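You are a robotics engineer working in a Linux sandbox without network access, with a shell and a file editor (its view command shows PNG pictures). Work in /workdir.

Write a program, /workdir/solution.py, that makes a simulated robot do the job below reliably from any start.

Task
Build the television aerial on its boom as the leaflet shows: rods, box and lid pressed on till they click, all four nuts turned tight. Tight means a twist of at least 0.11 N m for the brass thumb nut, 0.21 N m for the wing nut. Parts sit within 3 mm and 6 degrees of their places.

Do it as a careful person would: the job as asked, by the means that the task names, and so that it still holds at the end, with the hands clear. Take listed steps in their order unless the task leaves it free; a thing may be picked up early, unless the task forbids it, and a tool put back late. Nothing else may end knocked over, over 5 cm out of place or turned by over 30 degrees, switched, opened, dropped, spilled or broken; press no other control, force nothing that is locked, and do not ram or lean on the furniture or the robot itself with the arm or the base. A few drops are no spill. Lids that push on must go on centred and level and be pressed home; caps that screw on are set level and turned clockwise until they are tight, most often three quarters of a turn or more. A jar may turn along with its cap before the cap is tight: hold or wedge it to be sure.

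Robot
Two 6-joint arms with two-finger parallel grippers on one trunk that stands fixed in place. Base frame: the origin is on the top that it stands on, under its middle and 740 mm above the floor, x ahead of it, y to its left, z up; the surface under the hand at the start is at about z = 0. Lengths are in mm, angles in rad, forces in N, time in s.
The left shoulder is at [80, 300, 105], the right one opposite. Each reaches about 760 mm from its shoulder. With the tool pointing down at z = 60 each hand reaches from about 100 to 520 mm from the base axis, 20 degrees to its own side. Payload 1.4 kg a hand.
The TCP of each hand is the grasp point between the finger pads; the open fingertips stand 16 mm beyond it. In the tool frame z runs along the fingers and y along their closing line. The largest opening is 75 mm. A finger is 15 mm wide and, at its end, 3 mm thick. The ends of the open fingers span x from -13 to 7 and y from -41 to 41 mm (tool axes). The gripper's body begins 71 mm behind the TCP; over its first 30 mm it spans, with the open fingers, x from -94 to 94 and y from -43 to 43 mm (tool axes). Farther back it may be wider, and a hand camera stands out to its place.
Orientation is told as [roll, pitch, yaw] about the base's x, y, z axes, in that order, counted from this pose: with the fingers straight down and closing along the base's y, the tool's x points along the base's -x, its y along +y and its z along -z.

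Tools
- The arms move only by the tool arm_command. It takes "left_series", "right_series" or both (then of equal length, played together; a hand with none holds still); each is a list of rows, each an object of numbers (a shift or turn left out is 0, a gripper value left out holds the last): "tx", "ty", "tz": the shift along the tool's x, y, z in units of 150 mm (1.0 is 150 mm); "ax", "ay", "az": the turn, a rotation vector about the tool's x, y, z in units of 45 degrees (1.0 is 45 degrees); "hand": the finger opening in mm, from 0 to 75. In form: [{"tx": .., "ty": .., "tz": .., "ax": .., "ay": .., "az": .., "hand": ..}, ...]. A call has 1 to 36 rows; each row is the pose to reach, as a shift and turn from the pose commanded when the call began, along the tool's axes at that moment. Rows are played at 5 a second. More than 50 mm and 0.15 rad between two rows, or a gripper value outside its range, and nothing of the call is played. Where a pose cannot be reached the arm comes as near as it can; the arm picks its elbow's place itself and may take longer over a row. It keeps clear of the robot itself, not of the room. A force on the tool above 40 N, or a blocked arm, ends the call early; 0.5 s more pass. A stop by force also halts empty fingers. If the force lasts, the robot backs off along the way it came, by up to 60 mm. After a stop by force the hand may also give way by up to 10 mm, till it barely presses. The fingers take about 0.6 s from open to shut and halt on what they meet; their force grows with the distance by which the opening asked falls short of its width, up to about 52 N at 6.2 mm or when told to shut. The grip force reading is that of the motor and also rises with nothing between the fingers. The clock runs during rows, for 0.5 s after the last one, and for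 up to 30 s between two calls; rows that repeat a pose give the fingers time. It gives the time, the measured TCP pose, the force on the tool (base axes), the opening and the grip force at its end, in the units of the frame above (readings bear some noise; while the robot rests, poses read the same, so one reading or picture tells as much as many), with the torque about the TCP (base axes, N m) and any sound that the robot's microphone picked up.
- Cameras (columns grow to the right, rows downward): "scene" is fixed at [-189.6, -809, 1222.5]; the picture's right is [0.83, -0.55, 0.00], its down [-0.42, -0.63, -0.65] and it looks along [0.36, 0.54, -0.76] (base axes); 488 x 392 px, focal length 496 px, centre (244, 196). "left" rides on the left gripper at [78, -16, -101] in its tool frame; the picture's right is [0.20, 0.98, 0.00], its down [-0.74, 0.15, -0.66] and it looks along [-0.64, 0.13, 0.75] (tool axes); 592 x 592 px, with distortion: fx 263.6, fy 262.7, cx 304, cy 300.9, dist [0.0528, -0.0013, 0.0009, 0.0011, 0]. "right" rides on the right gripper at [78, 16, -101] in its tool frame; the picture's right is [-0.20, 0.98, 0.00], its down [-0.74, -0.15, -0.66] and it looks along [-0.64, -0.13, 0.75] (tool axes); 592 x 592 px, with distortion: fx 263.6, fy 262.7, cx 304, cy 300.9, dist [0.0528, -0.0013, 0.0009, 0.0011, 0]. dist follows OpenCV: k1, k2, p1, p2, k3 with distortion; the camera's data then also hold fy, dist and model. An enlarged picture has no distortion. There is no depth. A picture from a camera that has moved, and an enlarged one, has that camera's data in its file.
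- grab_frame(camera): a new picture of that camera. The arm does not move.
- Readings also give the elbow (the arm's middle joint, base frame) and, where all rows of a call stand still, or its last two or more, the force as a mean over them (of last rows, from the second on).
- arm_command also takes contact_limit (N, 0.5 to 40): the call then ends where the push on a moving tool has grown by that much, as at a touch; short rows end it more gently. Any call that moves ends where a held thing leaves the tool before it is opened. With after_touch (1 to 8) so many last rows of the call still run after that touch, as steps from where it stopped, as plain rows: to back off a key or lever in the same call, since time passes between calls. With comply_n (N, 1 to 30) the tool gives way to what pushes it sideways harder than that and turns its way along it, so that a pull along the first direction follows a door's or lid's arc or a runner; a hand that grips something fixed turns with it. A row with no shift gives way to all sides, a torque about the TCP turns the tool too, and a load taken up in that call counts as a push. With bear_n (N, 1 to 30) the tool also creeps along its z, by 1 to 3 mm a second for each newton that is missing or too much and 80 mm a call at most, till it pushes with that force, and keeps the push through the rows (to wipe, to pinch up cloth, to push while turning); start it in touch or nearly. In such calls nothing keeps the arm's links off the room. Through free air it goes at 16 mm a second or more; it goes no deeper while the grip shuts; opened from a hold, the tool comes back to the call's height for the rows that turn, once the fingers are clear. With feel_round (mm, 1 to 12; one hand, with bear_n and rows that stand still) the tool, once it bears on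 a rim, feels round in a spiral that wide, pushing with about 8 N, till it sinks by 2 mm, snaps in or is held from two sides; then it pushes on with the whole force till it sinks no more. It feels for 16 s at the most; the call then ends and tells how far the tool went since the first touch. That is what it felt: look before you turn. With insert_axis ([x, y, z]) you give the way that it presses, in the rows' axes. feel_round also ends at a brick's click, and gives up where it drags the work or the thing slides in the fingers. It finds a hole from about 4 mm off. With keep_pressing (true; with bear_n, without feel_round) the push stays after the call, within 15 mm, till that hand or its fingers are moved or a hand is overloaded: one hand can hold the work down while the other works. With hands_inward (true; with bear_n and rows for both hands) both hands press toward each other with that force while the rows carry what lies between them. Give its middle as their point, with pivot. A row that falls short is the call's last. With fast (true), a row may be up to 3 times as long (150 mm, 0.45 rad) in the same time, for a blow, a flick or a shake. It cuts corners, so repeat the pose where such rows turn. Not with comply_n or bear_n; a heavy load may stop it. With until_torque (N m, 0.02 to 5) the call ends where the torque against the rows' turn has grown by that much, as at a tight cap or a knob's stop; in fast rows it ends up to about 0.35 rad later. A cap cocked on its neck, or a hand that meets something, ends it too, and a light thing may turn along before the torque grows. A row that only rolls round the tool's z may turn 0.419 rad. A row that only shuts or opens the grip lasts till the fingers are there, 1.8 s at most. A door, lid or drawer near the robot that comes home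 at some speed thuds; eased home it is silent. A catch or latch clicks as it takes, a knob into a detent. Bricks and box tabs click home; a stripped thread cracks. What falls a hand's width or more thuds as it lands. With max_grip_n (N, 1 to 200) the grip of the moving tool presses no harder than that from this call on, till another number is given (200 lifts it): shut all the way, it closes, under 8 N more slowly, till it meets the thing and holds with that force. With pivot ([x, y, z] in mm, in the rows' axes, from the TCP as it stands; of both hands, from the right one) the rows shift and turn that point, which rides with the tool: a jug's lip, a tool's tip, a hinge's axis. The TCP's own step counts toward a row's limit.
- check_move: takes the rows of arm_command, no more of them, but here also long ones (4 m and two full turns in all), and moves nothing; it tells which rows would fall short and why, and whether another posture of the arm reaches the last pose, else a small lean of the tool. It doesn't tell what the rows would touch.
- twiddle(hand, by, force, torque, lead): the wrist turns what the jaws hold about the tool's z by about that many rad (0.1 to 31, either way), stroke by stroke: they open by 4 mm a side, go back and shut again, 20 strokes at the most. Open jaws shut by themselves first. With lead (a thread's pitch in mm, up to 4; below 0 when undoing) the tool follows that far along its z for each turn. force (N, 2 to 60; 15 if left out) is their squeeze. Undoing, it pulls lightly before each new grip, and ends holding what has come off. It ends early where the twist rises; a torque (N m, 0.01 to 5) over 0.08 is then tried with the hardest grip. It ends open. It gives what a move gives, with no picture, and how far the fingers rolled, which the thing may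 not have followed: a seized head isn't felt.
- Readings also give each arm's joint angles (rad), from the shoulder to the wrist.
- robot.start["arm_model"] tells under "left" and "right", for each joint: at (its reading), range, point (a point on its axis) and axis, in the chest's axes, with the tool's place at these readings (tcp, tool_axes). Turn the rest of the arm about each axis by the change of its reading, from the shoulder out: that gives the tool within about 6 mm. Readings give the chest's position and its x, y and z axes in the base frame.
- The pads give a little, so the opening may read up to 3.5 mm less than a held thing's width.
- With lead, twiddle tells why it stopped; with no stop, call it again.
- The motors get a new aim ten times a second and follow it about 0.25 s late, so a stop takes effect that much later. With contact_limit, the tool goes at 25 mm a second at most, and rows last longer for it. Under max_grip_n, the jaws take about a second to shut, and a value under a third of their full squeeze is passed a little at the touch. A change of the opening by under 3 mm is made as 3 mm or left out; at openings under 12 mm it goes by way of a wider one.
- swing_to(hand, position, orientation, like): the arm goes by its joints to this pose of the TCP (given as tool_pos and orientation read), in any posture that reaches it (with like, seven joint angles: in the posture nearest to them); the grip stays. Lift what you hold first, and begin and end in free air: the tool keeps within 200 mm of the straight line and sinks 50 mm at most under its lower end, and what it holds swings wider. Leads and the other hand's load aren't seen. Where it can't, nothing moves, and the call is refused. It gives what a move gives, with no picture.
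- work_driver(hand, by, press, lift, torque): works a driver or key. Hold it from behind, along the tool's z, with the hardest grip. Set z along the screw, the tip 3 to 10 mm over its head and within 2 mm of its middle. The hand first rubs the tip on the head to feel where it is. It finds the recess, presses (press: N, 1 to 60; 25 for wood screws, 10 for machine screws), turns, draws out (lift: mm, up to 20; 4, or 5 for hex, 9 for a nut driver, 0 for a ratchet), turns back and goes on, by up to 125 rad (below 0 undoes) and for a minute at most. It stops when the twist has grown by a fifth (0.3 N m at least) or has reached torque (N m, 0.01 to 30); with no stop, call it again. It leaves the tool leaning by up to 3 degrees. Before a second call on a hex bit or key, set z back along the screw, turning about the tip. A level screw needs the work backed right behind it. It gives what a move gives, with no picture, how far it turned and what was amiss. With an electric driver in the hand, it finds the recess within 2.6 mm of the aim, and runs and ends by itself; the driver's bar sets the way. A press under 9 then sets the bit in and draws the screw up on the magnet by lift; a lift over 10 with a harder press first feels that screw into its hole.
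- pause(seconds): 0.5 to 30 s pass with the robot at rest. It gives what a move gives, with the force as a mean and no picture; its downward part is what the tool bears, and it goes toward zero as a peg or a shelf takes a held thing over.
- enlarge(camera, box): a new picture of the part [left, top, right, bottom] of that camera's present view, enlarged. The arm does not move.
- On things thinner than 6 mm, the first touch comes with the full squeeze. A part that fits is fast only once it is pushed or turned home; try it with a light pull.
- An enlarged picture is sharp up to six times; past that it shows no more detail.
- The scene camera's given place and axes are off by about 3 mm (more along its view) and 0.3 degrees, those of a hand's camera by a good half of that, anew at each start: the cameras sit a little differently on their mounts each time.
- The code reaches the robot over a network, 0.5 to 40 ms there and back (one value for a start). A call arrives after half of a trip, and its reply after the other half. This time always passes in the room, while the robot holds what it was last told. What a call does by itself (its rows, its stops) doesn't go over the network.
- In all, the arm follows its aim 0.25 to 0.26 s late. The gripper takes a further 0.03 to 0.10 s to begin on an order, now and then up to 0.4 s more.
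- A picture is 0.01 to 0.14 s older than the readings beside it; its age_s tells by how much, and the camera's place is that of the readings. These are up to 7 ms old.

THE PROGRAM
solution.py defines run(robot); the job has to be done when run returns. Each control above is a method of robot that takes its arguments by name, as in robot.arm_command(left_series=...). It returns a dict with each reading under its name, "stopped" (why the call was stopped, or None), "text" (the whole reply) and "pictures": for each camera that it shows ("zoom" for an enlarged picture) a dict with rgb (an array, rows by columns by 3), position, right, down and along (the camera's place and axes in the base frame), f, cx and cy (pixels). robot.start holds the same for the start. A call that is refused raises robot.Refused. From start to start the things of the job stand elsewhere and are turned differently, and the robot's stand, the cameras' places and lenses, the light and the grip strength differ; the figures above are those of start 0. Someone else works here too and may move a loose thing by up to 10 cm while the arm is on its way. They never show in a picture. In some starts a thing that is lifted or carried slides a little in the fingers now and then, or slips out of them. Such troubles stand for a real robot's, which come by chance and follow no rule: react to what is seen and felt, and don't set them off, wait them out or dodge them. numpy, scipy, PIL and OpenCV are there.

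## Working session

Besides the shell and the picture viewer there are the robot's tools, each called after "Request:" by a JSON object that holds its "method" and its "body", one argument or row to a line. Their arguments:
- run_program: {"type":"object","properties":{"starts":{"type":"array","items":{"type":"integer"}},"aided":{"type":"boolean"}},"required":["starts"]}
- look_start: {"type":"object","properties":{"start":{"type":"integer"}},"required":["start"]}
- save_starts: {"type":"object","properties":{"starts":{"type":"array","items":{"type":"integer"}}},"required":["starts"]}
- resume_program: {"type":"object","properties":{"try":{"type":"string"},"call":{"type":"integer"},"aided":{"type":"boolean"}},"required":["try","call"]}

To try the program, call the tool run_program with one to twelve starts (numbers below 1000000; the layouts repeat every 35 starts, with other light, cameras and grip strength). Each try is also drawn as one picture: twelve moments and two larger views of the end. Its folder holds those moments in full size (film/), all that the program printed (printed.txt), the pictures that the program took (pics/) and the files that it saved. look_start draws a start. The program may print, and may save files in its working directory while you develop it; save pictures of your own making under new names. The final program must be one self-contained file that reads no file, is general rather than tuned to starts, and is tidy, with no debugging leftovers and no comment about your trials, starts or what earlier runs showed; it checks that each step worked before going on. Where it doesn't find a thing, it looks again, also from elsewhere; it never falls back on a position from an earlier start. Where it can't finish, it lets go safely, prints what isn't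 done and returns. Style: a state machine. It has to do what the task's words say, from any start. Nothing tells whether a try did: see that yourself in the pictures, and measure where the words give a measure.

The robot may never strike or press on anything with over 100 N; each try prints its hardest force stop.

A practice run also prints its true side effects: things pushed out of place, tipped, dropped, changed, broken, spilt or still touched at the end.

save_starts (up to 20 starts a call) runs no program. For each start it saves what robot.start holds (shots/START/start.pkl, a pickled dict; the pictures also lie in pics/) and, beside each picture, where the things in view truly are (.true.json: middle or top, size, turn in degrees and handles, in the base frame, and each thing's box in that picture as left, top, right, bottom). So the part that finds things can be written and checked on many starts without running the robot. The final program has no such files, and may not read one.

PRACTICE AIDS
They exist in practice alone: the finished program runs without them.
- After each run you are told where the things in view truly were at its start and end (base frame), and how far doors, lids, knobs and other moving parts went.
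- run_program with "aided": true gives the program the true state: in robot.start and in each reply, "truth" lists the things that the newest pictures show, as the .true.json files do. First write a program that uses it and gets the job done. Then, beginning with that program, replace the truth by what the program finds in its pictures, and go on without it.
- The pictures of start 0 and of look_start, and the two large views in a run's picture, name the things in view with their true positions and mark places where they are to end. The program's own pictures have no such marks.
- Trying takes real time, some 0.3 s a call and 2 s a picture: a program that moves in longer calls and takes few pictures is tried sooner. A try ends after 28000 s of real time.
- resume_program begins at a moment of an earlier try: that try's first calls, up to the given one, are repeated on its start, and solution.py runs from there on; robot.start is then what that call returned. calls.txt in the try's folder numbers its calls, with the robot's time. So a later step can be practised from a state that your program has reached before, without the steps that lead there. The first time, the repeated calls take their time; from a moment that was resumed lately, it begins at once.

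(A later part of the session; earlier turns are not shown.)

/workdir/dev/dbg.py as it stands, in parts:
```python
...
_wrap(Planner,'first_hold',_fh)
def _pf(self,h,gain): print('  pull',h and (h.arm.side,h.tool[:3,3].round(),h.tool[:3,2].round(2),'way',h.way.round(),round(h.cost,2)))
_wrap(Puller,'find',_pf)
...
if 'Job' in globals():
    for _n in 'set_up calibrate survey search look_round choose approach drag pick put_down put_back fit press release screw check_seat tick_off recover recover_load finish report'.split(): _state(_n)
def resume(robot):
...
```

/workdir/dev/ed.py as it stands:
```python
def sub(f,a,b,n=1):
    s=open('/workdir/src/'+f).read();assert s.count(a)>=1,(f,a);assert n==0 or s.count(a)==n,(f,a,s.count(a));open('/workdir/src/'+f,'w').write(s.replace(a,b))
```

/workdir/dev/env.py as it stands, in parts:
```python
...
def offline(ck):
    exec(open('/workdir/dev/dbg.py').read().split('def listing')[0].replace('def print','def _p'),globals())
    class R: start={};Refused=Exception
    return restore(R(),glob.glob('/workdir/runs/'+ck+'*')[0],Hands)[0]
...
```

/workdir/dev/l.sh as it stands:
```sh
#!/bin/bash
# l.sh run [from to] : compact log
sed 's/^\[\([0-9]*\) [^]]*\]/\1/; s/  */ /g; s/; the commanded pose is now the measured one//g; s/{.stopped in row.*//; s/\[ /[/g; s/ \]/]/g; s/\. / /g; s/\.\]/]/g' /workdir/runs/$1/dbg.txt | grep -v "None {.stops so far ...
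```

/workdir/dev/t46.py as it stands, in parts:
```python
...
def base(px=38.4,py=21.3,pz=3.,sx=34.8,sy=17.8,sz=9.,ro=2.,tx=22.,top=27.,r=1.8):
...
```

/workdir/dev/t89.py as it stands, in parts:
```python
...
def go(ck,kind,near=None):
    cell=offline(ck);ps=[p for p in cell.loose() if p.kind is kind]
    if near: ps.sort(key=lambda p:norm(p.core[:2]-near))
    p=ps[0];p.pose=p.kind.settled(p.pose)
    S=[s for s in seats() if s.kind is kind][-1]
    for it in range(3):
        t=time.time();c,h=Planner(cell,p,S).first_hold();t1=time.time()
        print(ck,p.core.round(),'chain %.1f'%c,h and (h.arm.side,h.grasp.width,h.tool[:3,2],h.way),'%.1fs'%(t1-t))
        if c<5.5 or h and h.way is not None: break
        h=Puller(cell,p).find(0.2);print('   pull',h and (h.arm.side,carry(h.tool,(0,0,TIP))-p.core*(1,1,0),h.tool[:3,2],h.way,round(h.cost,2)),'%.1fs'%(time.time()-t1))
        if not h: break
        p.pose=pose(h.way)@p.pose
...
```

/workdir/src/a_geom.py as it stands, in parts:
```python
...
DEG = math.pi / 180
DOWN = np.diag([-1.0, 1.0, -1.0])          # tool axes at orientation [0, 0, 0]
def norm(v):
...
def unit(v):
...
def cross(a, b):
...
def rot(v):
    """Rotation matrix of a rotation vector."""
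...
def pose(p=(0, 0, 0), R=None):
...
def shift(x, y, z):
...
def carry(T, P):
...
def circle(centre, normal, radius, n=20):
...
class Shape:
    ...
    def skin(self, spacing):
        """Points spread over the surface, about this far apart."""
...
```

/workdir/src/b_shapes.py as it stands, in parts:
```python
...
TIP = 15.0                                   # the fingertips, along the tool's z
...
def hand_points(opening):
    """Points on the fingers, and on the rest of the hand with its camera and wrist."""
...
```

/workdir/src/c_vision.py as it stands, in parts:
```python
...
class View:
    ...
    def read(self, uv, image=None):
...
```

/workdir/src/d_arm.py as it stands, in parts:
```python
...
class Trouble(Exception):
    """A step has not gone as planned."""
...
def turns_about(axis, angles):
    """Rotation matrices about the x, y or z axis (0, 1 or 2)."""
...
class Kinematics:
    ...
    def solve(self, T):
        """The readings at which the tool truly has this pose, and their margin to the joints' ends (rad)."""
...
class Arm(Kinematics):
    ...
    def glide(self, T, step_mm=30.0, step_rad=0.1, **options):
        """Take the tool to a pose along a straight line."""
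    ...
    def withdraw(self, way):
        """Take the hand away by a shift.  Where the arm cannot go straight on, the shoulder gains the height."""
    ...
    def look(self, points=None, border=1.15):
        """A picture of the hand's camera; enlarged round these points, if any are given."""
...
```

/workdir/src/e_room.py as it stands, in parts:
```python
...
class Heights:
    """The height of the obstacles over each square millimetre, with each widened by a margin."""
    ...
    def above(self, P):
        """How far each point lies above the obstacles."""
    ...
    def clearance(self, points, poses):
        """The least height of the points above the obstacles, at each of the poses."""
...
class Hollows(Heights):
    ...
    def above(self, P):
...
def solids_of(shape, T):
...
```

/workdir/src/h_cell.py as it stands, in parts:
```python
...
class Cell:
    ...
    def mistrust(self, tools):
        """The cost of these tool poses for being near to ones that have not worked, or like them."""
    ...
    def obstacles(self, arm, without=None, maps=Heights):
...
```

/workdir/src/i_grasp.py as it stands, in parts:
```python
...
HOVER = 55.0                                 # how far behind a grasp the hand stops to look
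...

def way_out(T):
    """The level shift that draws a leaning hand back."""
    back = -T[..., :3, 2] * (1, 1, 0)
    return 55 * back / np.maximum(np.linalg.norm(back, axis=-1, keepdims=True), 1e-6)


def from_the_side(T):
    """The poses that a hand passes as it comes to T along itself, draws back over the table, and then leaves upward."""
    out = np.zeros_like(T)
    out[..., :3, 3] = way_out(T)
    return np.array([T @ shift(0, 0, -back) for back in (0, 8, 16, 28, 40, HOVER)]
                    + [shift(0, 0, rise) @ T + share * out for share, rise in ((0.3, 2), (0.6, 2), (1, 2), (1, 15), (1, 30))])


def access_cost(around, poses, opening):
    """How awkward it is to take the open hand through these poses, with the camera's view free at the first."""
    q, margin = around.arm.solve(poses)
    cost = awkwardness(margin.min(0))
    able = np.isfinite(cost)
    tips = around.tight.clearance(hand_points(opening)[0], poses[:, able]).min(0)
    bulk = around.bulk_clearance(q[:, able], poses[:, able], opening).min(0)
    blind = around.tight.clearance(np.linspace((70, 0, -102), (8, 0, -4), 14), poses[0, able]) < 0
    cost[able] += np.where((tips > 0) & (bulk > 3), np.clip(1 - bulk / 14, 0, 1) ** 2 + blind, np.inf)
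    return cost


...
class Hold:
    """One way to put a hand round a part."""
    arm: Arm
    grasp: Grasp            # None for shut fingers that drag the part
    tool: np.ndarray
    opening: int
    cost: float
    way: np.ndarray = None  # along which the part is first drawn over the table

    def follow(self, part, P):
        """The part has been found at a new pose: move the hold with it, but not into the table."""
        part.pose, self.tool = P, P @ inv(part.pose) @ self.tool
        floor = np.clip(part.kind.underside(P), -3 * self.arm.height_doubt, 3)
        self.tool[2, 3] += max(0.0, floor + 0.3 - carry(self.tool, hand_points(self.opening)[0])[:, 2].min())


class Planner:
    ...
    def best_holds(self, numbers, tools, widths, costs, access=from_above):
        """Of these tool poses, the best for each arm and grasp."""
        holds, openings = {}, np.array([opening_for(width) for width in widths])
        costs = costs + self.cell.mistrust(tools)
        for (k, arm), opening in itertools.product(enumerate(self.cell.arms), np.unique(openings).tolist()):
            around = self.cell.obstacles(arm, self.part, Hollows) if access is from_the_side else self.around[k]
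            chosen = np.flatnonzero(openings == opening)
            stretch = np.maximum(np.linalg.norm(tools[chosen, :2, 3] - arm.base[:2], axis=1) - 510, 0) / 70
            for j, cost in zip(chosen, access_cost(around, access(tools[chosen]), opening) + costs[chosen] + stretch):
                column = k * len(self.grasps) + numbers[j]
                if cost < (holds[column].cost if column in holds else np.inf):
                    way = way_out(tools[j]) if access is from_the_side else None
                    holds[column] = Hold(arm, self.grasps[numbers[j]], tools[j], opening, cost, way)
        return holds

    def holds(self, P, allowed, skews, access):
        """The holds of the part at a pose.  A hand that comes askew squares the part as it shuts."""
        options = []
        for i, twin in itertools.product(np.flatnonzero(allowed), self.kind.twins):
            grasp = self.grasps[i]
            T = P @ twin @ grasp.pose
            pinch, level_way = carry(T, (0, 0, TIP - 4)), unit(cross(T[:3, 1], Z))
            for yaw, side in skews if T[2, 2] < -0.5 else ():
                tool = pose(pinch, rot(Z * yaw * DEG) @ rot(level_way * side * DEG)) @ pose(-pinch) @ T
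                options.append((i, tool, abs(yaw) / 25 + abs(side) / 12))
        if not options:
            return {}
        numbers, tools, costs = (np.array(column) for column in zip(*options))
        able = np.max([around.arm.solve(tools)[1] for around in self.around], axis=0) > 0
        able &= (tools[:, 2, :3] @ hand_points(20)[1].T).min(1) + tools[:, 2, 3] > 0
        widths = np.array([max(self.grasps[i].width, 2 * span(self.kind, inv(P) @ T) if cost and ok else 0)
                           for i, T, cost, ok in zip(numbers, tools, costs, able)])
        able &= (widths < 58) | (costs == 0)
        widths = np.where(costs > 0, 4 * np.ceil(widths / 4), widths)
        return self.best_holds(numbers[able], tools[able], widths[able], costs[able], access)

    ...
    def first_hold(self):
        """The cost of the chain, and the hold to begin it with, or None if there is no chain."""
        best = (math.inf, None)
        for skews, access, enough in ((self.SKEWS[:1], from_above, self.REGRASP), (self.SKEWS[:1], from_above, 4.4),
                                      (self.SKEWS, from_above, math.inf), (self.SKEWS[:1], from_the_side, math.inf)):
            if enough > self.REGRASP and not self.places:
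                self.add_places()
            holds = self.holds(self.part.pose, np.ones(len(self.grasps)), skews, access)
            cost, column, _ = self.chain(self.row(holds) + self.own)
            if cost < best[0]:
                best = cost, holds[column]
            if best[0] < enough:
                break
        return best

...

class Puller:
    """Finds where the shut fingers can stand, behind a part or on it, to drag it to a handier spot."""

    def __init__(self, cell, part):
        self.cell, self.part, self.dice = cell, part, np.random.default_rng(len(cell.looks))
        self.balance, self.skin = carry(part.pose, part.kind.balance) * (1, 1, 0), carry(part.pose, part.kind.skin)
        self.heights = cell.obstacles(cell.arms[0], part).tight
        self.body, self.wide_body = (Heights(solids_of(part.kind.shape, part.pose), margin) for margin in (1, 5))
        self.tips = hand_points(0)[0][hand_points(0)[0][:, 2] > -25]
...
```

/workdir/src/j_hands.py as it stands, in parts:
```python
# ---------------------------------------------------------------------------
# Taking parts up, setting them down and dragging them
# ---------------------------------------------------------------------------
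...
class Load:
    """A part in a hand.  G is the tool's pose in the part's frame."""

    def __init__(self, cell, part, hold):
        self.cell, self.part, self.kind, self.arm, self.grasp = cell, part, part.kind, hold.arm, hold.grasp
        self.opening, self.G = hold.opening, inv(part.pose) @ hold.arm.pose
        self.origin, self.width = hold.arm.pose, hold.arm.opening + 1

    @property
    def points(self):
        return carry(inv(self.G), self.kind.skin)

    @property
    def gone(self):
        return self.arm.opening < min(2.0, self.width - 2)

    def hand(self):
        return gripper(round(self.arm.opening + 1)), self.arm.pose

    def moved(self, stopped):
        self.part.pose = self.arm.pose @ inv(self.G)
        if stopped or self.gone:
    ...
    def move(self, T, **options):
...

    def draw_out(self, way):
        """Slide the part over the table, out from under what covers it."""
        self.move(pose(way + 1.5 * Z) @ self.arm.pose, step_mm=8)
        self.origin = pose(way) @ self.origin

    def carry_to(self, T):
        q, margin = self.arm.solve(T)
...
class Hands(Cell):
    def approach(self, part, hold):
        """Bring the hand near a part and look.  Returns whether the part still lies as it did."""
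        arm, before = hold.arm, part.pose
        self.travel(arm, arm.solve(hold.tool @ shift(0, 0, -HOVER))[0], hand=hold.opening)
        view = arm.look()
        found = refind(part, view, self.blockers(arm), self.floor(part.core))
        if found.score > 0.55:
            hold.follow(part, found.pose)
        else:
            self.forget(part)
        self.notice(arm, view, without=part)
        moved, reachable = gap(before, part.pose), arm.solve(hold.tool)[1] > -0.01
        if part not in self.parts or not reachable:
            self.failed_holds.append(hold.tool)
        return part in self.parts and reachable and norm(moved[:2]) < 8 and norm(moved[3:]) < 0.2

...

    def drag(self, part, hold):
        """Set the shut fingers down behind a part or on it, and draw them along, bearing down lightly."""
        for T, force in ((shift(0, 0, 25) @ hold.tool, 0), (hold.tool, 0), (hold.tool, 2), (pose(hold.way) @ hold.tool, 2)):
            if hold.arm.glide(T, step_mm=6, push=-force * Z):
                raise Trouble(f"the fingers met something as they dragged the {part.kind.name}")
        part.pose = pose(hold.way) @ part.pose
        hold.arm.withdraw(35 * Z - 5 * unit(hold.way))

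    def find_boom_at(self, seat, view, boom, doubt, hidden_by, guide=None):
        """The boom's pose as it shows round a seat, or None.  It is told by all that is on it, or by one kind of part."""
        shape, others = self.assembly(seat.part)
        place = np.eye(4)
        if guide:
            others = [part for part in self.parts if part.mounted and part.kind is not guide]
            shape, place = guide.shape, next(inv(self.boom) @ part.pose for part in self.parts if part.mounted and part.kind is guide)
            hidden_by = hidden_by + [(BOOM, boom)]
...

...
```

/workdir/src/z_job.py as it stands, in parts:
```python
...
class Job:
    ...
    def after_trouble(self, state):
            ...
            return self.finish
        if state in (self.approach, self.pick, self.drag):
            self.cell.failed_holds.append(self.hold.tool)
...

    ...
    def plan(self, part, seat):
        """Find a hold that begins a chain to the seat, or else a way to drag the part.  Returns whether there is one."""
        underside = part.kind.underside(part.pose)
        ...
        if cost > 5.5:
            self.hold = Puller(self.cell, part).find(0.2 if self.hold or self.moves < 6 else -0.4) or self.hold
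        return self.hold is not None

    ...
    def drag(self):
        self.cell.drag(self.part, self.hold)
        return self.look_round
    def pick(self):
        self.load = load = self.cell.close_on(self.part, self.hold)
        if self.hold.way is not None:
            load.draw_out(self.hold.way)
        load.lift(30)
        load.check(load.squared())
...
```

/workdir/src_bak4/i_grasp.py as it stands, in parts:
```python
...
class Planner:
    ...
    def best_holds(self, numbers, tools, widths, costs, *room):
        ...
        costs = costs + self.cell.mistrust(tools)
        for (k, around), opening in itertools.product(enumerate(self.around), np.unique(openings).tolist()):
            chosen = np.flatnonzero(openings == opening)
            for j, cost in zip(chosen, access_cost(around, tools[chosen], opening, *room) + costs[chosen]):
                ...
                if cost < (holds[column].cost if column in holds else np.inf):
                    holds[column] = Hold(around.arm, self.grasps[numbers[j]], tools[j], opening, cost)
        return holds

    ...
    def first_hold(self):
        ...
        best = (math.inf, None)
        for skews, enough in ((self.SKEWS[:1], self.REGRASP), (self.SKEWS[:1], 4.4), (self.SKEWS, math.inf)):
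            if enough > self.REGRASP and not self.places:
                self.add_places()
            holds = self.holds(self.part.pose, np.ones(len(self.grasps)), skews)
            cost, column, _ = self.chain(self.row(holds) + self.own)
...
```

```bash
cd /workdir && cat > /tmp/e3.py <<'E'
exec(open('dev/ed.py').read())
s=open('src/i_grasp.py').read()
a=s.index('def way_out(T)');b=s.index('def access_cost')
s=s[:a]+'''def from_the_side(T):
    """The poses that a hand passes as it comes to T and leaves it along itself."""
    return np.array([T @ shift(0, 0, -back) for back in (0, 8, 16, 28, 40, HOVER)])


'''+s[b:]
s=s[:s.index('class Puller')]+'''class Pusher:
    """Finds where the shut fingers can stand, beside a part or on it, to push it to a handier spot.

    They come from above, or else from the side and under what covers the part."""

    def __init__(self, cell, part, beneath):
        self.cell, self.part, self.beneath, self.dice = cell, part, beneath, np.random.default_rng(len(cell.looks))
        self.balance, self.skin = carry(part.pose, part.kind.balance) * (1, 1, 0), carry(part.pose, part.kind.skin)
        self.access = from_the_side if beneath else from_above
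        self.around = [cell.obstacles(arm, part, Hollows if beneath else Heights) for arm in cell.arms]
        self.crowd = cell.obstacles(cell.arms[0], part).loose
        self.body, self.wide_body = (Heights(solids_of(part.kind.shape, part.pose), margin) for margin in (1, 5))
        self.tips = hand_points(0)[0][hand_points(0)[0][:, 2] > -25]

    def badness(self, way):
        """Of the spot that this way leads to: for being far, near or crowded."""
        far = min(norm(self.balance + way - arm.base) for arm in self.cell.arms)
        rings = np.vstack([circle(self.balance + way, Z, self.part.kind.spread + r) for r in (3, 16, 35)])
        return max(far - 450, 200 - far, 0) / 60 + 4 * np.mean(self.crowd.above(rings) < 0)

    def ways(self, gain):
        """The free ways that lead to spots which are handier by this gain."""
        ways = [length * rot(Z * angle * DEG) @ X for angle in range(0, 360, 15) for length in (35, 60, 90)]
        return [way for way in ways if self.badness(way) < self.badness(0) - gain
                and self.around[0].tight.above(self.skin * (1, 1, 0) + np.linspace(15 * unit(way), way, 8)[:, None]).min() >= 0]

    def stands(self, around, count=3000):
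        """Tool poses, drawn at random, at which the fingertips can be set down near the part; and their costs."""
        swing, lean, roll = self.dice.uniform((-1, 0, -1.9), (1, 1.1, 1.9), (count, 3)).T
        heading = math.atan2(*(self.balance - around.arm.base)[1::-1])
        T = np.tile(np.eye(4), (count, 1, 1))
        T[:, :3, :3] = turns_about(2, heading + swing) @ turns_about(1, -lean) @ turns_about(2, roll) @ DOWN
        T[:, :3, 3] = self.dice.choice(self.skin, count) + self.dice.normal(0, 9, (count, 3)) - TIP * T[:, :3, 2]
        T[:, 2, 3] -= self.wide_body.clearance(self.tips, T) - 0.5
        costs = access_cost(around, self.access(T), 0) + lean / 2 + self.cell.mistrust(T)
        able = np.isfinite(costs) & (self.wide_body.clearance(self.tips, self.access(T)).min(0) > -self.part.kind.shape.radius * (not self.beneath))
        return T[able], costs[able]

    def slip_cost(self, T, way):
        """For the risk that the part does not follow: least where the fingers catch it in line with its middle."""
        ends = T[:, :3, 3] + TIP * T[:, :3, 2]
        caught = self.body.clearance(self.tips, pose(12 * unit(way)) @ T) < -4
        on_top = (np.abs(self.body.above(ends[:, None] + circle((0, 0, 0), Z, 3.5, 8)) - 3).max(1) < 4) & (ends[:, 2] > 7)
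        aside = np.abs((ends - self.balance) @ cross(Z, unit(way))) / (3 + 0.5 * self.part.kind.spread)
        return np.where(caught, 0, np.where(on_top, 1.5, np.inf)) + aside

    def find(self, gain):
        """The best hold for pushing, or None."""
        best, ways = None, self.ways(gain)
        for draws, around in itertools.product(range(25), self.around):
            if not ways or best and draws > 2:
                break
            T, costs = self.stands(around)
            for way in ways if len(T) else ():
                totals = costs + self.slip_cost(T, way) + self.badness(way)
                few = [i for i in np.argsort(totals)[:12] if totals[i] < (best.cost if best else np.inf)]
                passed = np.concatenate([self.access(pose(share * way) @ T[few]) for share in (0.25, 0.5, 0.75, 1)])
                for i, cost in zip(few, access_cost(around, passed, 0)):
                    if totals[i] + cost < (best.cost if best else np.inf):
                        best = Hold(around.arm, None, T[i], 0, totals[i] + cost, way, -40 * T[i, :3, 2] if self.beneath else 30 * Z)
        return best
'''
open('src/i_grasp.py','w').write(s)
sub('i_grasp.py',"""    way: np.ndarray = None  # along which the part is first drawn over the table
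""","""    way: np.ndarray = None  # along which they push it
    off: np.ndarray = None  # along which they come and go
""")
sub('i_grasp.py',"shut fingers that drag the part","shut fingers that push the part")
sub('i_grasp.py','''        for (k, arm), opening in itertools.product(enumerate(self.cell.arms), np.unique(openings).tolist()):
            around = self.cell.obstacles(arm, self.part, Hollows) if access is from_the_side else self.around[k]
''','''        for (k, around), opening in itertools.product(enumerate(self.around), np.unique(openings).tolist()):
''')
sub('i_grasp.py',"- arm.base[:2], axis=1) - 510","- around.arm.base[:2], axis=1) - 510")
sub('i_grasp.py','''                    way = way_out(tools[j]) if access is from_the_side else None
                    holds[column] = Hold(arm, self.grasps[numbers[j]], tools[j], opening, cost, way)
''','''                    holds[column] = Hold(around.arm, self.grasps[numbers[j]], tools[j], opening, cost)
''')
sub('i_grasp.py',"def holds(self, P, allowed, skews, access):","def holds(self, P, allowed, skews, access=from_above):")
sub('i_grasp.py',"""        for skews, access, enough in ((self.SKEWS[:1], from_above, self.REGRASP), (self.SKEWS[:1], from_above, 4.4),
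                                      (self.SKEWS, from_above, math.inf), (self.SKEWS[:1], from_the_side, math.inf)):""",
"""        for skews, enough in ((self.SKEWS[:1], self.REGRASP), (self.SKEWS[:1], 4.4), (self.SKEWS, math.inf)):""")
sub('i_grasp.py',"np.ones(len(self.grasps)), skews, access)","np.ones(len(self.grasps)), skews)")
sub('j_hands.py','''
    def draw_out(self, way):
        """Slide the part over the table, out from under what covers it."""
        self.move(pose(way + 1.5 * Z) @ self.arm.pose, step_mm=8)
        self.origin = pose(way) @ self.origin
''','')
s=open('src/j_hands.py').read();a=s.index('    def drag(self');b=s.index('    def find_boom_at')
s=s[:a]+'''    def push(self, part, hold):
        """Set the shut fingers down beside a part or on it, and move them along, bearing down lightly."""
        for way, force in ((hold.off, 0), (0 * Z, 0), (0 * Z, 2), (hold.way, 2)):
            if hold.arm.glide(pose(way) @ hold.tool, step_mm=6, push=-force * Z):
                raise Trouble(f"the fingers met something as they pushed the {part.kind.name}")
        part.pose = pose(hold.way) @ part.pose
        hold.arm.withdraw(1.3 * hold.off - 4 * unit(hold.way))

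'''+s[b:];s=s.replace("setting them down and dragging them","setting them down and pushing them");open('src/j_hands.py','w').write(s)
sub('z_job.py',"""        if self.hold.way is not None:
            load.draw_out(self.hold.way)
""","")
sub('z_job.py',"""            self.hold = Puller(self.cell, part).find(0.2 if self.hold or self.moves < 6 else -0.4) or self.hold
""","""            gain = 0.2 if self.hold or self.moves < 6 else -0.4
            self.hold = Pusher(self.cell, part, False).find(gain) or self.hold or Pusher(self.cell, part, True).find(gain)
""")
s=open('src/z_job.py').read().replace("self.drag","self.push").replace("def drag","def push").replace("cell.drag","cell.push").replace("way to drag","way to push");open('src/z_job.py','w').write(s)
s=open('dev/dbg.py').read().replace("Puller","Pusher").replace("approach drag pick","approach push pick").replace("'  pull',h","'  pull',self.beneath,h");open('dev/dbg.py','w').write(s)
s=open('dev/t89.py').read().replace("Puller(cell,p).find(0.2)","Pusher(cell,p,False).find(0.2) or Pusher(cell,p,True).find(0.2)").replace(" or h and h.way is not None","").replace("h.way,round","h.way,h.off,round");open('dev/t89.py','w').write(s)
E
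python /tmp/e3.py; cd dev; export OMP_NUM_THREADS=1 OPENBLAS_NUM_THREADS=1; python t89.py | sed 's/array//g; s/np.float64//; s/  */ /g'
```

```text
037_start9/ck0148_choose [690. 570. 11.] chain inf None 0.8s
 pull ('left', ([ 0.01, 4.49, 24.69]), ([ 0.82, -0.34, -0.46]), ([-86.93, 23.29, 0. ]), ([ 0., 0., 30.]), (5.36)) 1.0s
037_start9/ck0148_choose [603. 594. 11.] chain inf None 0.6s
 pull ('left', ([21.37, 17.54, 18.76]), ([ 0.64, 0.12, -0.76]), ([-77.94, -45. , 0. ]), ([ 0., 0., 30.]), (3.12)) 1.4s
037_start9/ck0148_choose [525. 549. 11.] chain 1.7 ('left', 18, ([ 0.04, 0.5 , -0.87]), None) 0.3s
037_start13/ck1347_choose [256. 35. 8.] chain inf None 1.5s
 pull ('left', ([ 9.94, 15.9 , 2.4 ]), ([ 0.57, -0.48, -0.67]), ([-30.31, -17.5 , 0. ]), ([-22.67, 19.32, 26.7 ]), (3.11)) 41.7s
037_start13/ck1347_choose [225. 18. 8.] chain 1.0 ('left', 14, ([ 0., 0., -1.]), None) 0.0s
037_start7/ck0174_choose [742. 381. 11.] chain 6.7 ('left', 20, ([ 0.73, 0.14, -0.67]), None) 0.6s
 pull ('left', ([-0.47, 19.03, 21.03]), ([ 0.75, -0.08, -0.65]), ([-57.96, -15.53, 0. ]), ([ 0., 0., 30.]), (4.67)) 1.0s
037_start7/ck0174_choose [684. 366. 11.] chain 5.4 ('left', 20, ([ 0.68, -0.19, -0.71]), None) 0.6s
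037_start0/ck1768_choose [ 596. -392. 8.] chain 3.6 ('right', 24, ([ 0.59, 0.32, -0.74]), None) 1.1s
037_start0/ck1849_choose [ 666. -345. 8.] chain inf None 0.3s
 pull ('right', ([26.93, 1.32, 11.14]), ([ 0.62, 0.06, -0.79]), ([-90., 0., 0.]), ([ 0., 0., 30.]), (1.6)) 1.7s
037_start0/ck1849_choose [ 576. -345. 8.] chain 5.2 ('right', 6, ([ 0.14, 0.22, -0.97]), None) 1.7s
```

```bash
cd /workdir && cat > /tmp/e4.py <<'E'
exec(open('dev/ed.py').read())
sub('i_grasp.py',"""        able = np.isfinite(costs) & (self.wide_body.clearance(self.tips, self.access(T)).min(0) > -self.part.kind.shape.radius * (not self.beneath))
        return T[able], costs[able]
""","""        if self.beneath:
            costs[self.wide_body.clearance(self.tips, self.access(T)).min(0) < 0] = np.inf
        return T[costs < np.inf], costs[costs < np.inf]
""")
sub('i_grasp.py',"""                        best = Hold(around.arm, None, T[i], 0, totals[i] + cost, way, -40 * T[i, :3, 2] if self.beneath else 30 * Z)
""","""                        off = -35 * T[i, :3, 2] if self.beneath else max(25, self.skin[:, 2].max() + 8) * Z
                        best = Hold(around.arm, None, T[i], 0, totals[i] + cost, way, off)
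""")
sub('i_grasp.py',"""    def follow(self, part, P):""","""    @property
    def hover(self):
        \"\"\"Where the hand stops to look.\"\"\"
        return self.tool @ shift(0, 0, -HOVER) if self.grasp else pose(self.off) @ self.tool @ shift(0, 0, -20)

    def follow(self, part, P):""")
sub('j_hands.py',"arm.solve(hold.tool @ shift(0, 0, -HOVER))[0]","arm.solve(hold.hover)[0]")
E
python /tmp/e4.py; W=135 dev/l.sh 037_start19 1020 1200 | grep -E "look|MISS|> |held" | head -44
```

```text
1021 look 0.94 [0.2 -0.4 -1.6 -0.7 -1.6 1.3] guide 0.85 [0.1 0.7 0.4] off [1.1 0.2 10.6 -1.2 0.2 0.6] T[352, 14, 65] -59 2
1021 MISS [1.1 0.2] (1, 1)
1030 look 0.94 [0.1 -0.4 -1.6 -0.8 -1.4 1.5] guide 0.67 [-0.3 0.5 0.3] off [2.5 1.9 14 -0.6 -0.1 0.8] T[353, 15, 69] -59 1
1030 look 0.94 [0.1 -0.4 -1.6 -0.8 -1.4 1.5] guide 0.94 [-0.3 0.5 0.3] off [2.5 2 14 -0.6 -0.1 0.8] T[353, 15, 69] -59 1
1033 look 0.93 [0.2 -0.4 -1.6 -0.6 -1.5 1.7] guide 0.8 [-0.1 0.8 0.3] off [-2.1 -2 12.8 -1.4 0.9 1.1] T[349, 12, 67] -59 2
1038 look 0.94 [0.2 -0.4 -1.6 -0.7 -1.5 1.6] guide 0.91 [0 1 0.3] off [0.5 1.4 12.7 -0.7 0.3 0.9] T[351, 15, 67] -59 1
1041 look 0.94 [0.2 -0.4 -1.6 -0.6 -1.6 1.6] guide 0.88 [-0.5 0.2 0.3] off [-1.2 -0.8 12.8 -1.4 0.7 0.9] T[350, 13, 67] -58 2
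1045 look 0.95 [0.2 -0.4 -1.6 -0.6 -1.7 1.8] guide 0.92 [-0.6 1.1 0.3] off [0.5 0.5 12.2 -1 0.3 1.1] T[351, 14, 66] -58 2
1055 look 0.94 [0.3 -0.4 -1.6 -0.7 -1.8 2] guide 0.83 [-0.3 0.9 0.3] off [-0.5 2.3 11.5 -0.9 0.7 1.3] T[351, 16, 66] -58 2
1055 MISS [-0.8 2.6] (1, 1)
1064 look 0.94 [0.3 -0.5 -1.6 -0.8 -1.8 2.3] guide 0.63 [0 0.1 1.1] off [-0 3.8 13.8 -0.3 0.3 1.6] T[351, 17, 69] -58 1
1064 look 0.94 [0.3 -0.5 -1.6 -0.8 -1.8 2.3] guide 0.78 [0 0 1.1] off [-0.1 3.9 13.8 -0.3 0.3 1.6] T[351, 17, 69] -58 1
1067 look 0.93 [0.3 -0.4 -1.6 -0.6 -1.9 2.2] guide 0.8 [-0 0.3 1.1] off [-1 0 14.1 -1.4 0.5 1.5] T[350, 13, 70] -58 2
1074 look 0.94 [0.4 -0.4 -1.7 -0.6 -2 2.3] guide 0.77 [0.1 0.3 1.1] off [-0.6 0.7 13.8 -1.4 0.3 1.7] T[351, 14, 69] -58 2
1076 look 0.95 [0.4 -0.4 -1.6 -0.6 -2.4 2.2] guide 0.8 [-0.4 0.9 1.1] off [0.3 0.5 9.8 -2 0.4 1.6] T[352, 14, 66] -58 3
1076 MISS [0.7 0.1] (1, 1)
1085 look 0.93 [0.3 -0.4 -1.6 -0.6 -2.2 1.8] guide 0.68 [-0.6 -0 0.2] off [1 1 13.4 -1.8 0.2 1.3] T[352, 15, 68] -58 2
1085 look 0.93 [0.3 -0.4 -1.6 -0.6 -2.2 1.8] guide 0.9 [-0.6 -0.1 0.2] off [1 1.1 13.4 -1.8 0.2 1.3] T[352, 15, 68] -58 2
1091 look 0.93 [0.4 -0.4 -1.6 -0.5 -2.5 1.2] guide 0.83 [-0.9 -0.2 0.2] off [-2.7 -0.5 13.1 -2.4 1 0.8] T[348, 13, 68] -58 3
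1095 look 0.93 [0.5 -0.4 -1.7 -0.5 -2.5 1.2] guide 0.85 [-0.6 0.6 0.2] off [-1.9 -0.8 13.1 -2.3 0.7 0.7] T[349, 13, 68] -58 3
1100 look 0.94 [0.4 -0.4 -1.7 -0.6 -2.4 0.7] guide 0.86 [-0.5 0.7 0.2] off [-1.1 0.2 12.6 -2 0.6 0.2] T[350, 14, 67] -58 3
1105 look 0.94 [0.4 -0.4 -1.6 -0.6 -2.3 0.8] guide 0.92 [-0.6 0.6 0.2] off [-0.2 1.4 12.6 -1.7 0.5 0.2] T[351, 15, 67] -58 2
1107 look 0.93 [0.4 -0.4 -1.6 -0.7 -2.2 0.6] guide 0.92 [-0.2 1.4 0.2] off [0 1.5 12.2 -1.8 0.6 0.1] T[351, 15, 66] -58 3
1107 MISS [-0.7 2.1] (1, 1)
1116 look 0.93 [0.3 -0.5 -1.6 -0.8 -2.2 0.6] guide 0.69 [0 0.4 1.6] off [0.8 3.1 12.6 -1.4 0.2 0.1] T[352, 16, 68] -58 2
1116 look 0.93 [0.3 -0.5 -1.6 -0.8 -2.2 0.6] guide 0.83 [0 0.4 1.6] off [0.8 3.2 12.6 -1.4 0.2 0.1] T[352, 16, 68] -58 2
1119 look 0.93 [0.3 -0.4 -1.5 -0.6 -2.3 0.1] guide 0.86 [-0.4 -0.2 1.6] off [-1.8 -0.4 12 -2.5 0.9 -0.4] T[349, 13, 68] -58 3
1128 look 0.92 [0.3 -0.4 -1.5 -0.7 -2.3 0.2] guide 0.83 [0 -0.3 1.6] off [0.3 3.1 12.7 -1.6 0.3 -0.3] T[352, 16, 69] -58 2
1131 look 0.91 [0.3 -0.4 -1.5 -0.6 -2.4 -0] guide 0.78 [0 -0.2 1.6] off [-1.7 -0.3 12.2 -2.5 0.7 -0.5] T[350, 13, 68] -58 3
1138 look 0.93 [0.4 -0.4 -1.6 -0.6 -2.4 0.1] guide 0.82 [0.4 0.4 1.6] off [-1 0.5 13.4 -2.2 0.5 -0.4] T[350, 14, 69] -58 3
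1140 look 0.94 [0.5 -0.4 -1.6 -0.6 -2.6 -0.2] guide 0.83 [0.1 0.8 1.6] off [-0.1 0.5 10.1 -2.8 0.5 -0.7] T[351, 14, 66] -58 3
1140 MISS [0.2 0.2] (1, 1)
1149 look 0.93 [0.5 -0.4 -1.6 -0.6 -2.6 -0.5] guide 0.71 [-0.3 0.4 0.9] off [1 1.9 12.5 -2.5 0.4 -0.9] T[352, 15, 68] -58 3
1149 look 0.93 [0.5 -0.4 -1.6 -0.6 -2.6 -0.5] guide 0.92 [-0.3 0.3 0.9] off [1 1.9 12.5 -2.5 0.4 -0.9] T[352, 15, 68] -58 3
1152 look 0.91 [0.5 -0.4 -1.6 -0.5 -2.8 -0.6] guide 0.83 [-0.7 -0.1 0.9] off [-2.3 -1.9 12.4 -3.6 1.1 -1] T[349, 12, 67] -58 4
1154 look 0.93 [0.4 -0.4 -1.6 -0.6 -2.6 -0.8] guide 0.82 [-1 0.8 0.9] off [1 0.2 11.6 -0.1 0.4 -0.1] T[352, 13, 67] -57 1
1163 look 0.9 [0.5 -0.4 -1.6 -0.6 -2.7 -0.6] guide 0.72 [-0.2 0.3 0.9] off [-4.7 -4.8 12.2 -1.3 1.6 -0.1] T[347, 8, 68] -57 2
1172 look 0.93 [0.4 -0.4 -1.5 -0.7 -2.6 -0.9] guide 0.76 [0.4 0.5 0.9] off [0.7 1.6 11.8 0.5 0.5 -0.5] T[352, 15, 67] -57 0
1182 look 0.92 [0.6 -0.4 -1.6 -0.6 -3.1 -0.8] guide 0.8 [0.2 1.1 0.8] off [-3.5 -2.6 11.2 -1 1.6 -0.4] T[349, 11, 66] -57 2
1182 MISS [-3.8 -2.4] (1, 1)
1191 look 0.93 [0.6 -0.4 -1.6 -0.6 -3.2 -1] guide 0.67 [-0.5 0.8 1.4] off [-2.1 -1.4 10.8 -0.9 1.4 -0.5] T[349, 12, 67] -57 2
1191 look 0.93 [0.6 -0.4 -1.6 -0.6 -3.2 -1] guide 0.74 [-0.7 0.9 1.4] off [-1.9 -1.4 10.8 -0.9 1.3 -0.5] T[349, 12, 67] -57 2
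1200 look 0.93 [0.6 -0.4 -1.6 -0.5 -3.1 -0.8] guide 0.79 [-1.2 1 1.4] off [-1 -0.9 11.4 -0.7 1.3 -0.2] T[350, 12, 67] -57 1
```

```bash
cd /workdir; ls; wc -l src/*.py; ls runs 2>/dev/null | tail -5
```

```text
dev
pics
runs
shots
solution.py
src
src_bak1
src_bak2
src_bak3
src_bak4
start0
summary.py
v
   229 src/a_geom.py
   151 src/b_shapes.py
   272 src/c_vision.py
   318 src/d_arm.py
   151 src/e_room.py
   139 src/f_calib.py
   223 src/g_parts.py
   263 src/h_cell.py
   396 src/i_grasp.py
   211 src/j_hands.py
   149 src/k_mount.py
   114 src/l_screw.py
   261 src/z_job.py
  2877 total
038_start11
039_start11
040_start11
041_start11
042_start0
```

```bash
cd /workdir; cat src/z_job.py
```

```text
# ---------------------------------------------------------------------------
# The job, as a state machine
# ---------------------------------------------------------------------------

class Job:
    """Each state is a method that returns the next state, or None at the end."""
    SETBACKS, MOVES, SEARCHES = 10, 24, 3    # allowed for one seat

    def __init__(self, robot):
        self.cell, self.seats = Hands(robot), seats()
        self.seat = self.part = self.planner = self.hold = self.load = self.fitter = self.place = None
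        self.aside = False                   # the part is only to be moved out of the way
        self.at_seat = False                 # the part has been brought over its seat
        self.setbacks = self.moves = self.searches = 0

    def run(self, state):
        while state:
            try:
                state = state()
            except Trouble as trouble:
                print(f"{state.__name__}: {trouble}")
                self.setbacks += 1
                state = self.after_trouble(state)

    def after_trouble(self, state):
        if state == self.finish:
            return self.report if self.setbacks > self.SETBACKS + 6 else self.finish
        if self.setbacks > self.SETBACKS:
            return self.finish
        if state in (self.approach, self.pick, self.push):
            self.cell.failed_holds.append(self.hold.tool)
        if state == self.put_down and self.place is not None:
            self.cell.failed_places.append(self.place)
        return state if state in (self.set_up, self.calibrate, self.survey) else self.recover

    # Getting to know the room

    def set_up(self):
        cell = self.cell
        cell.park_both()
        cell.boom, share = find_boom(cell.robot)
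        cell.leaflet, _ = scan_table(LEAFLET, scene_view(cell.robot), (520, 650), (-550, 550), 6)
        if share < 0.15:
            raise Trouble("the boom does not show")
        return self.calibrate

    def calibrate(self):
        self.cell.calibrate()
        return self.survey

    def survey(self):
        cell = self.cell
        for place in cell.tiles():
            cell.scan(place)
        for part in cell.doubtful()[:8]:
            cell.look_again(part)
        cell.surveyed = True
        return self.choose

    def search(self):
        """Look for the part that is wanted next: at doubtful things first, then all over the table."""
        cell, kind = self.cell, self.seat.kind
        self.searches += 1
        alike = [part for part in cell.loose() if part.kind.colour == kind.colour and self.searches > 1]
        looks = [functools.partial(cell.look_again, part) for part in cell.doubtful() + alike]
        for look in looks + [functools.partial(cell.scan, place) for place in cell.tiles()]:
            look()
            if any(part.kind is kind for part in cell.loose()):
                return self.choose
        return self.search if self.searches < self.SEARCHES else self.finish

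    def look_round(self):
        """Look for a part round the place where it was last known to be."""
        cell, part = self.cell, self.part
        cell.forget(part)
        for offset in ((0, 0, 0), (0, 0, 0), (90, 0, 0), (-90, 0, 0), (0, 100, 0), (0, -100, 0)):
            if cell.missing(part.kind) > 0:
                cell.scan(part.core + offset, (260, 320, 400))
        return self.choose

    # Bringing a part to its seat

    def choose(self):
        cell = self.cell
        waiting = [seat for seat in self.seats if not seat.done]
        self.moves += 1
        if not waiting or self.moves > self.MOVES:
            return self.finish
        self.seat, self.at_seat = waiting[0], False
        if self.seat.part:
            return self.check_seat
        fitting = [part for part in cell.loose() if part.kind is self.seat.kind]
        if not fitting:
            return self.search
        fitting.sort(key=lambda part: (part is not self.part, part.score < 0.6, norm(part.core - self.seat.pose(cell.boom)[:3, 3])))
        in_the_way = cell.lying_at(self.seat) if self.moves < self.MOVES / 2 else []
        for part in in_the_way + fitting:
            seat = next((seat for seat in waiting if seat.kind is part.kind), None)
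            if seat and self.plan(part, seat):
                self.aside = seat is not self.seat or any(other is not part for other in in_the_way)
                return self.approach
        self.part = fitting[0]
        return self.look_round

    def plan(self, part, seat):
        """Find a hold that begins a chain to the seat, or else a way to push the part.  Returns whether there is one."""
        underside = part.kind.underside(part.pose)
        part.pose = shift(0, 0, -underside * (underside < 4.5)) @ part.pose
        self.part, self.planner = part, Planner(self.cell, part, seat)
        cost, self.hold = self.planner.first_hold()
        if cost > 5.5:
            gain = 0.2 if self.hold or self.moves < 6 else -0.4
            self.hold = Pusher(self.cell, part, False).find(gain) or self.hold or Pusher(self.cell, part, True).find(gain)
        return self.hold is not None

    def approach(self):
        if self.cell.approach(self.part, self.hold):
            return self.pick if self.hold.grasp else self.push
        return self.choose if self.part in self.cell.parts else self.look_round

    def push(self):
        self.cell.push(self.part, self.hold)
        return self.look_round

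    def pick(self):
        self.load = load = self.cell.close_on(self.part, self.hold)
        load.lift(30)
        load.check(load.squared())
        self.fitter = Fitter(self.cell, load, self.seat)
        return self.fit if load.grasp.mounts and not self.aside and self.fitter.can_reach() else self.put_down

    def put_down(self):
        load = self.load
        for _ in range(3):
            self.place = self.planner.destination(load.arm, load.G, load.width, load.opening)
            if self.place is not None and self.cell.bring_over(load, self.place):
                self.cell.set_down(load, self.place)
                self.load = None
                return self.choose
            self.planner = Planner(self.cell, self.part, self.planner.seat)
        self.cell.failed_holds.append(self.hold.tool)
        return self.put_back

    def put_back(self):
        self.cell.put_back(self.load)
        self.load = None
        return self.look_round

    def fit(self):
        self.at_seat = True
        self.fitter.hover()
        if not self.fitter.can_reach():
            raise Trouble(f"the {self.part.kind.name} has slid too far in the hand")
        self.fitter.enter()
        return {"rests": self.release, "clicks": self.press, "screws": self.screw}[self.seat.fixing]

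    def press(self):
        self.seat.fixed = self.fitter.press()
        if not self.seat.fixed:
            raise Trouble(f"the {self.part.kind.name} has not clicked")
        return self.release

    def release(self):
        load, self.load = self.load, None
        self.seat.part, load.part.mounted = load.part, True
        self.cell.let_go(load, 45 * Z)
        return self.check_seat

    def screw(self):
        """Turn tight the nut that is in the hand, or the one that has been left on its stud."""
        seat, load, self.load = self.seat, self.load, None
        seat.part, self.part.held, self.part.mounted = self.part, False, True
        winder = Winder(self.cell, self.fitter.arm, seat)
        if load is None:
            winder.come_down()
        winder.run_down()
        seat.fixed, seat.part.pose = True, winder.nut
        winder.arm.grip(winder.opening)
        winder.arm.withdraw(45 * Z)
        return self.check_seat

    def check_seat(self):
        """See how the part lies on its seat, now that it has been let go."""
        cell, seat, part = self.cell, self.seat, self.part
        place = seat.pose(cell.boom)
        found = cell.find_at_seat(cell.active, seat, part.pose) if seat.part and cell.active else None
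        for _ in range(2):
            if found is None:
                found = cell.find_at_seat(cell.face(place[:3, 3], (190, 240, 300)), seat, part.pose)
        off = carry(np.eye(4) if found is None else found, seat.key) - seat.key
        on_line = found is not None and norm(off[:2]) < 3 and found[2, 2] > math.cos(8 * DEG)
        if seat.fixed or on_line and seat.fixing == "rests" and off[2] < 3:
            part.pose = place @ level(found) @ shift(*-level(found)[:3, 3]) if on_line and seat.fixing == "screws" else place
            return self.tick_off
        if found is not None:
            part.pose = place @ found
        if on_line and seat.fixing == "screws" and off[2] < seat.entry - 2:
            return self.screw
        seat.part, part.mounted = None, False
        return self.look_round if found is None else self.choose

    def tick_off(self):
        self.seat.part, self.part.mounted, self.seat.done = self.part, True, True
        self.setbacks = self.moves = self.searches = 0
        self.cell.failed_holds.clear()
        if all(seat.done for seat in self.seats if seat.kind is self.part.kind):
            for part in self.cell.loose():
                if part.kind is self.part.kind:
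                    part.kind, part.pose, part.score = UNKNOWN, shift(*part.core[:2], 0), 0.0
        return self.choose

    # Setbacks, and the end

    def recover(self):
        """Get the hand into free air, and find out where the part has got to."""
        load, arm = self.load, self.cell.active
        if load and load.part.held:
            arm.grip(0)
            load.part.pose = arm.pose @ inv(load.G)
            if not load.gone:
                return self.recover_load
            load.part.held = False
        self.load = None
        if arm:
            self.cell.back_off(arm)
        if self.part is None or self.seat.done:
            return self.choose
        near_seat = norm((self.part.core - self.seat.pose(self.cell.boom)[:3, 3])[:2]) < 45
        return self.check_seat if self.at_seat and near_seat or self.seat.part else self.look_round

    def recover_load(self):
        load = self.load
        if "snap" in load.arm.heard and self.at_seat:
            self.seat.fixed = True
            return self.release
        load.lift()
        try:
            load.check()
        except Trouble:
            return self.put_back
        self.at_seat, self.planner = False, Planner(self.cell, self.part, self.planner.seat)
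        return self.put_down if self.setbacks < self.SETBACKS - 2 else self.put_back

    def finish(self):
        cell, load, self.load = self.cell, self.load, None
        if load and load.part.held and not load.gone:
            load.lift()
            cell.put_back(load)
        if cell.active:
            cell.back_off(cell.active)
            cell.park()
        return self.report

    def report(self):
        waiting = [seat.kind.name for seat in self.seats if not seat.done]
        print("Not done: " + ", ".join(waiting) if waiting else "The aerial is built.")


def run(robot):
    job = Job(robot)
    job.run(job.set_up)
```

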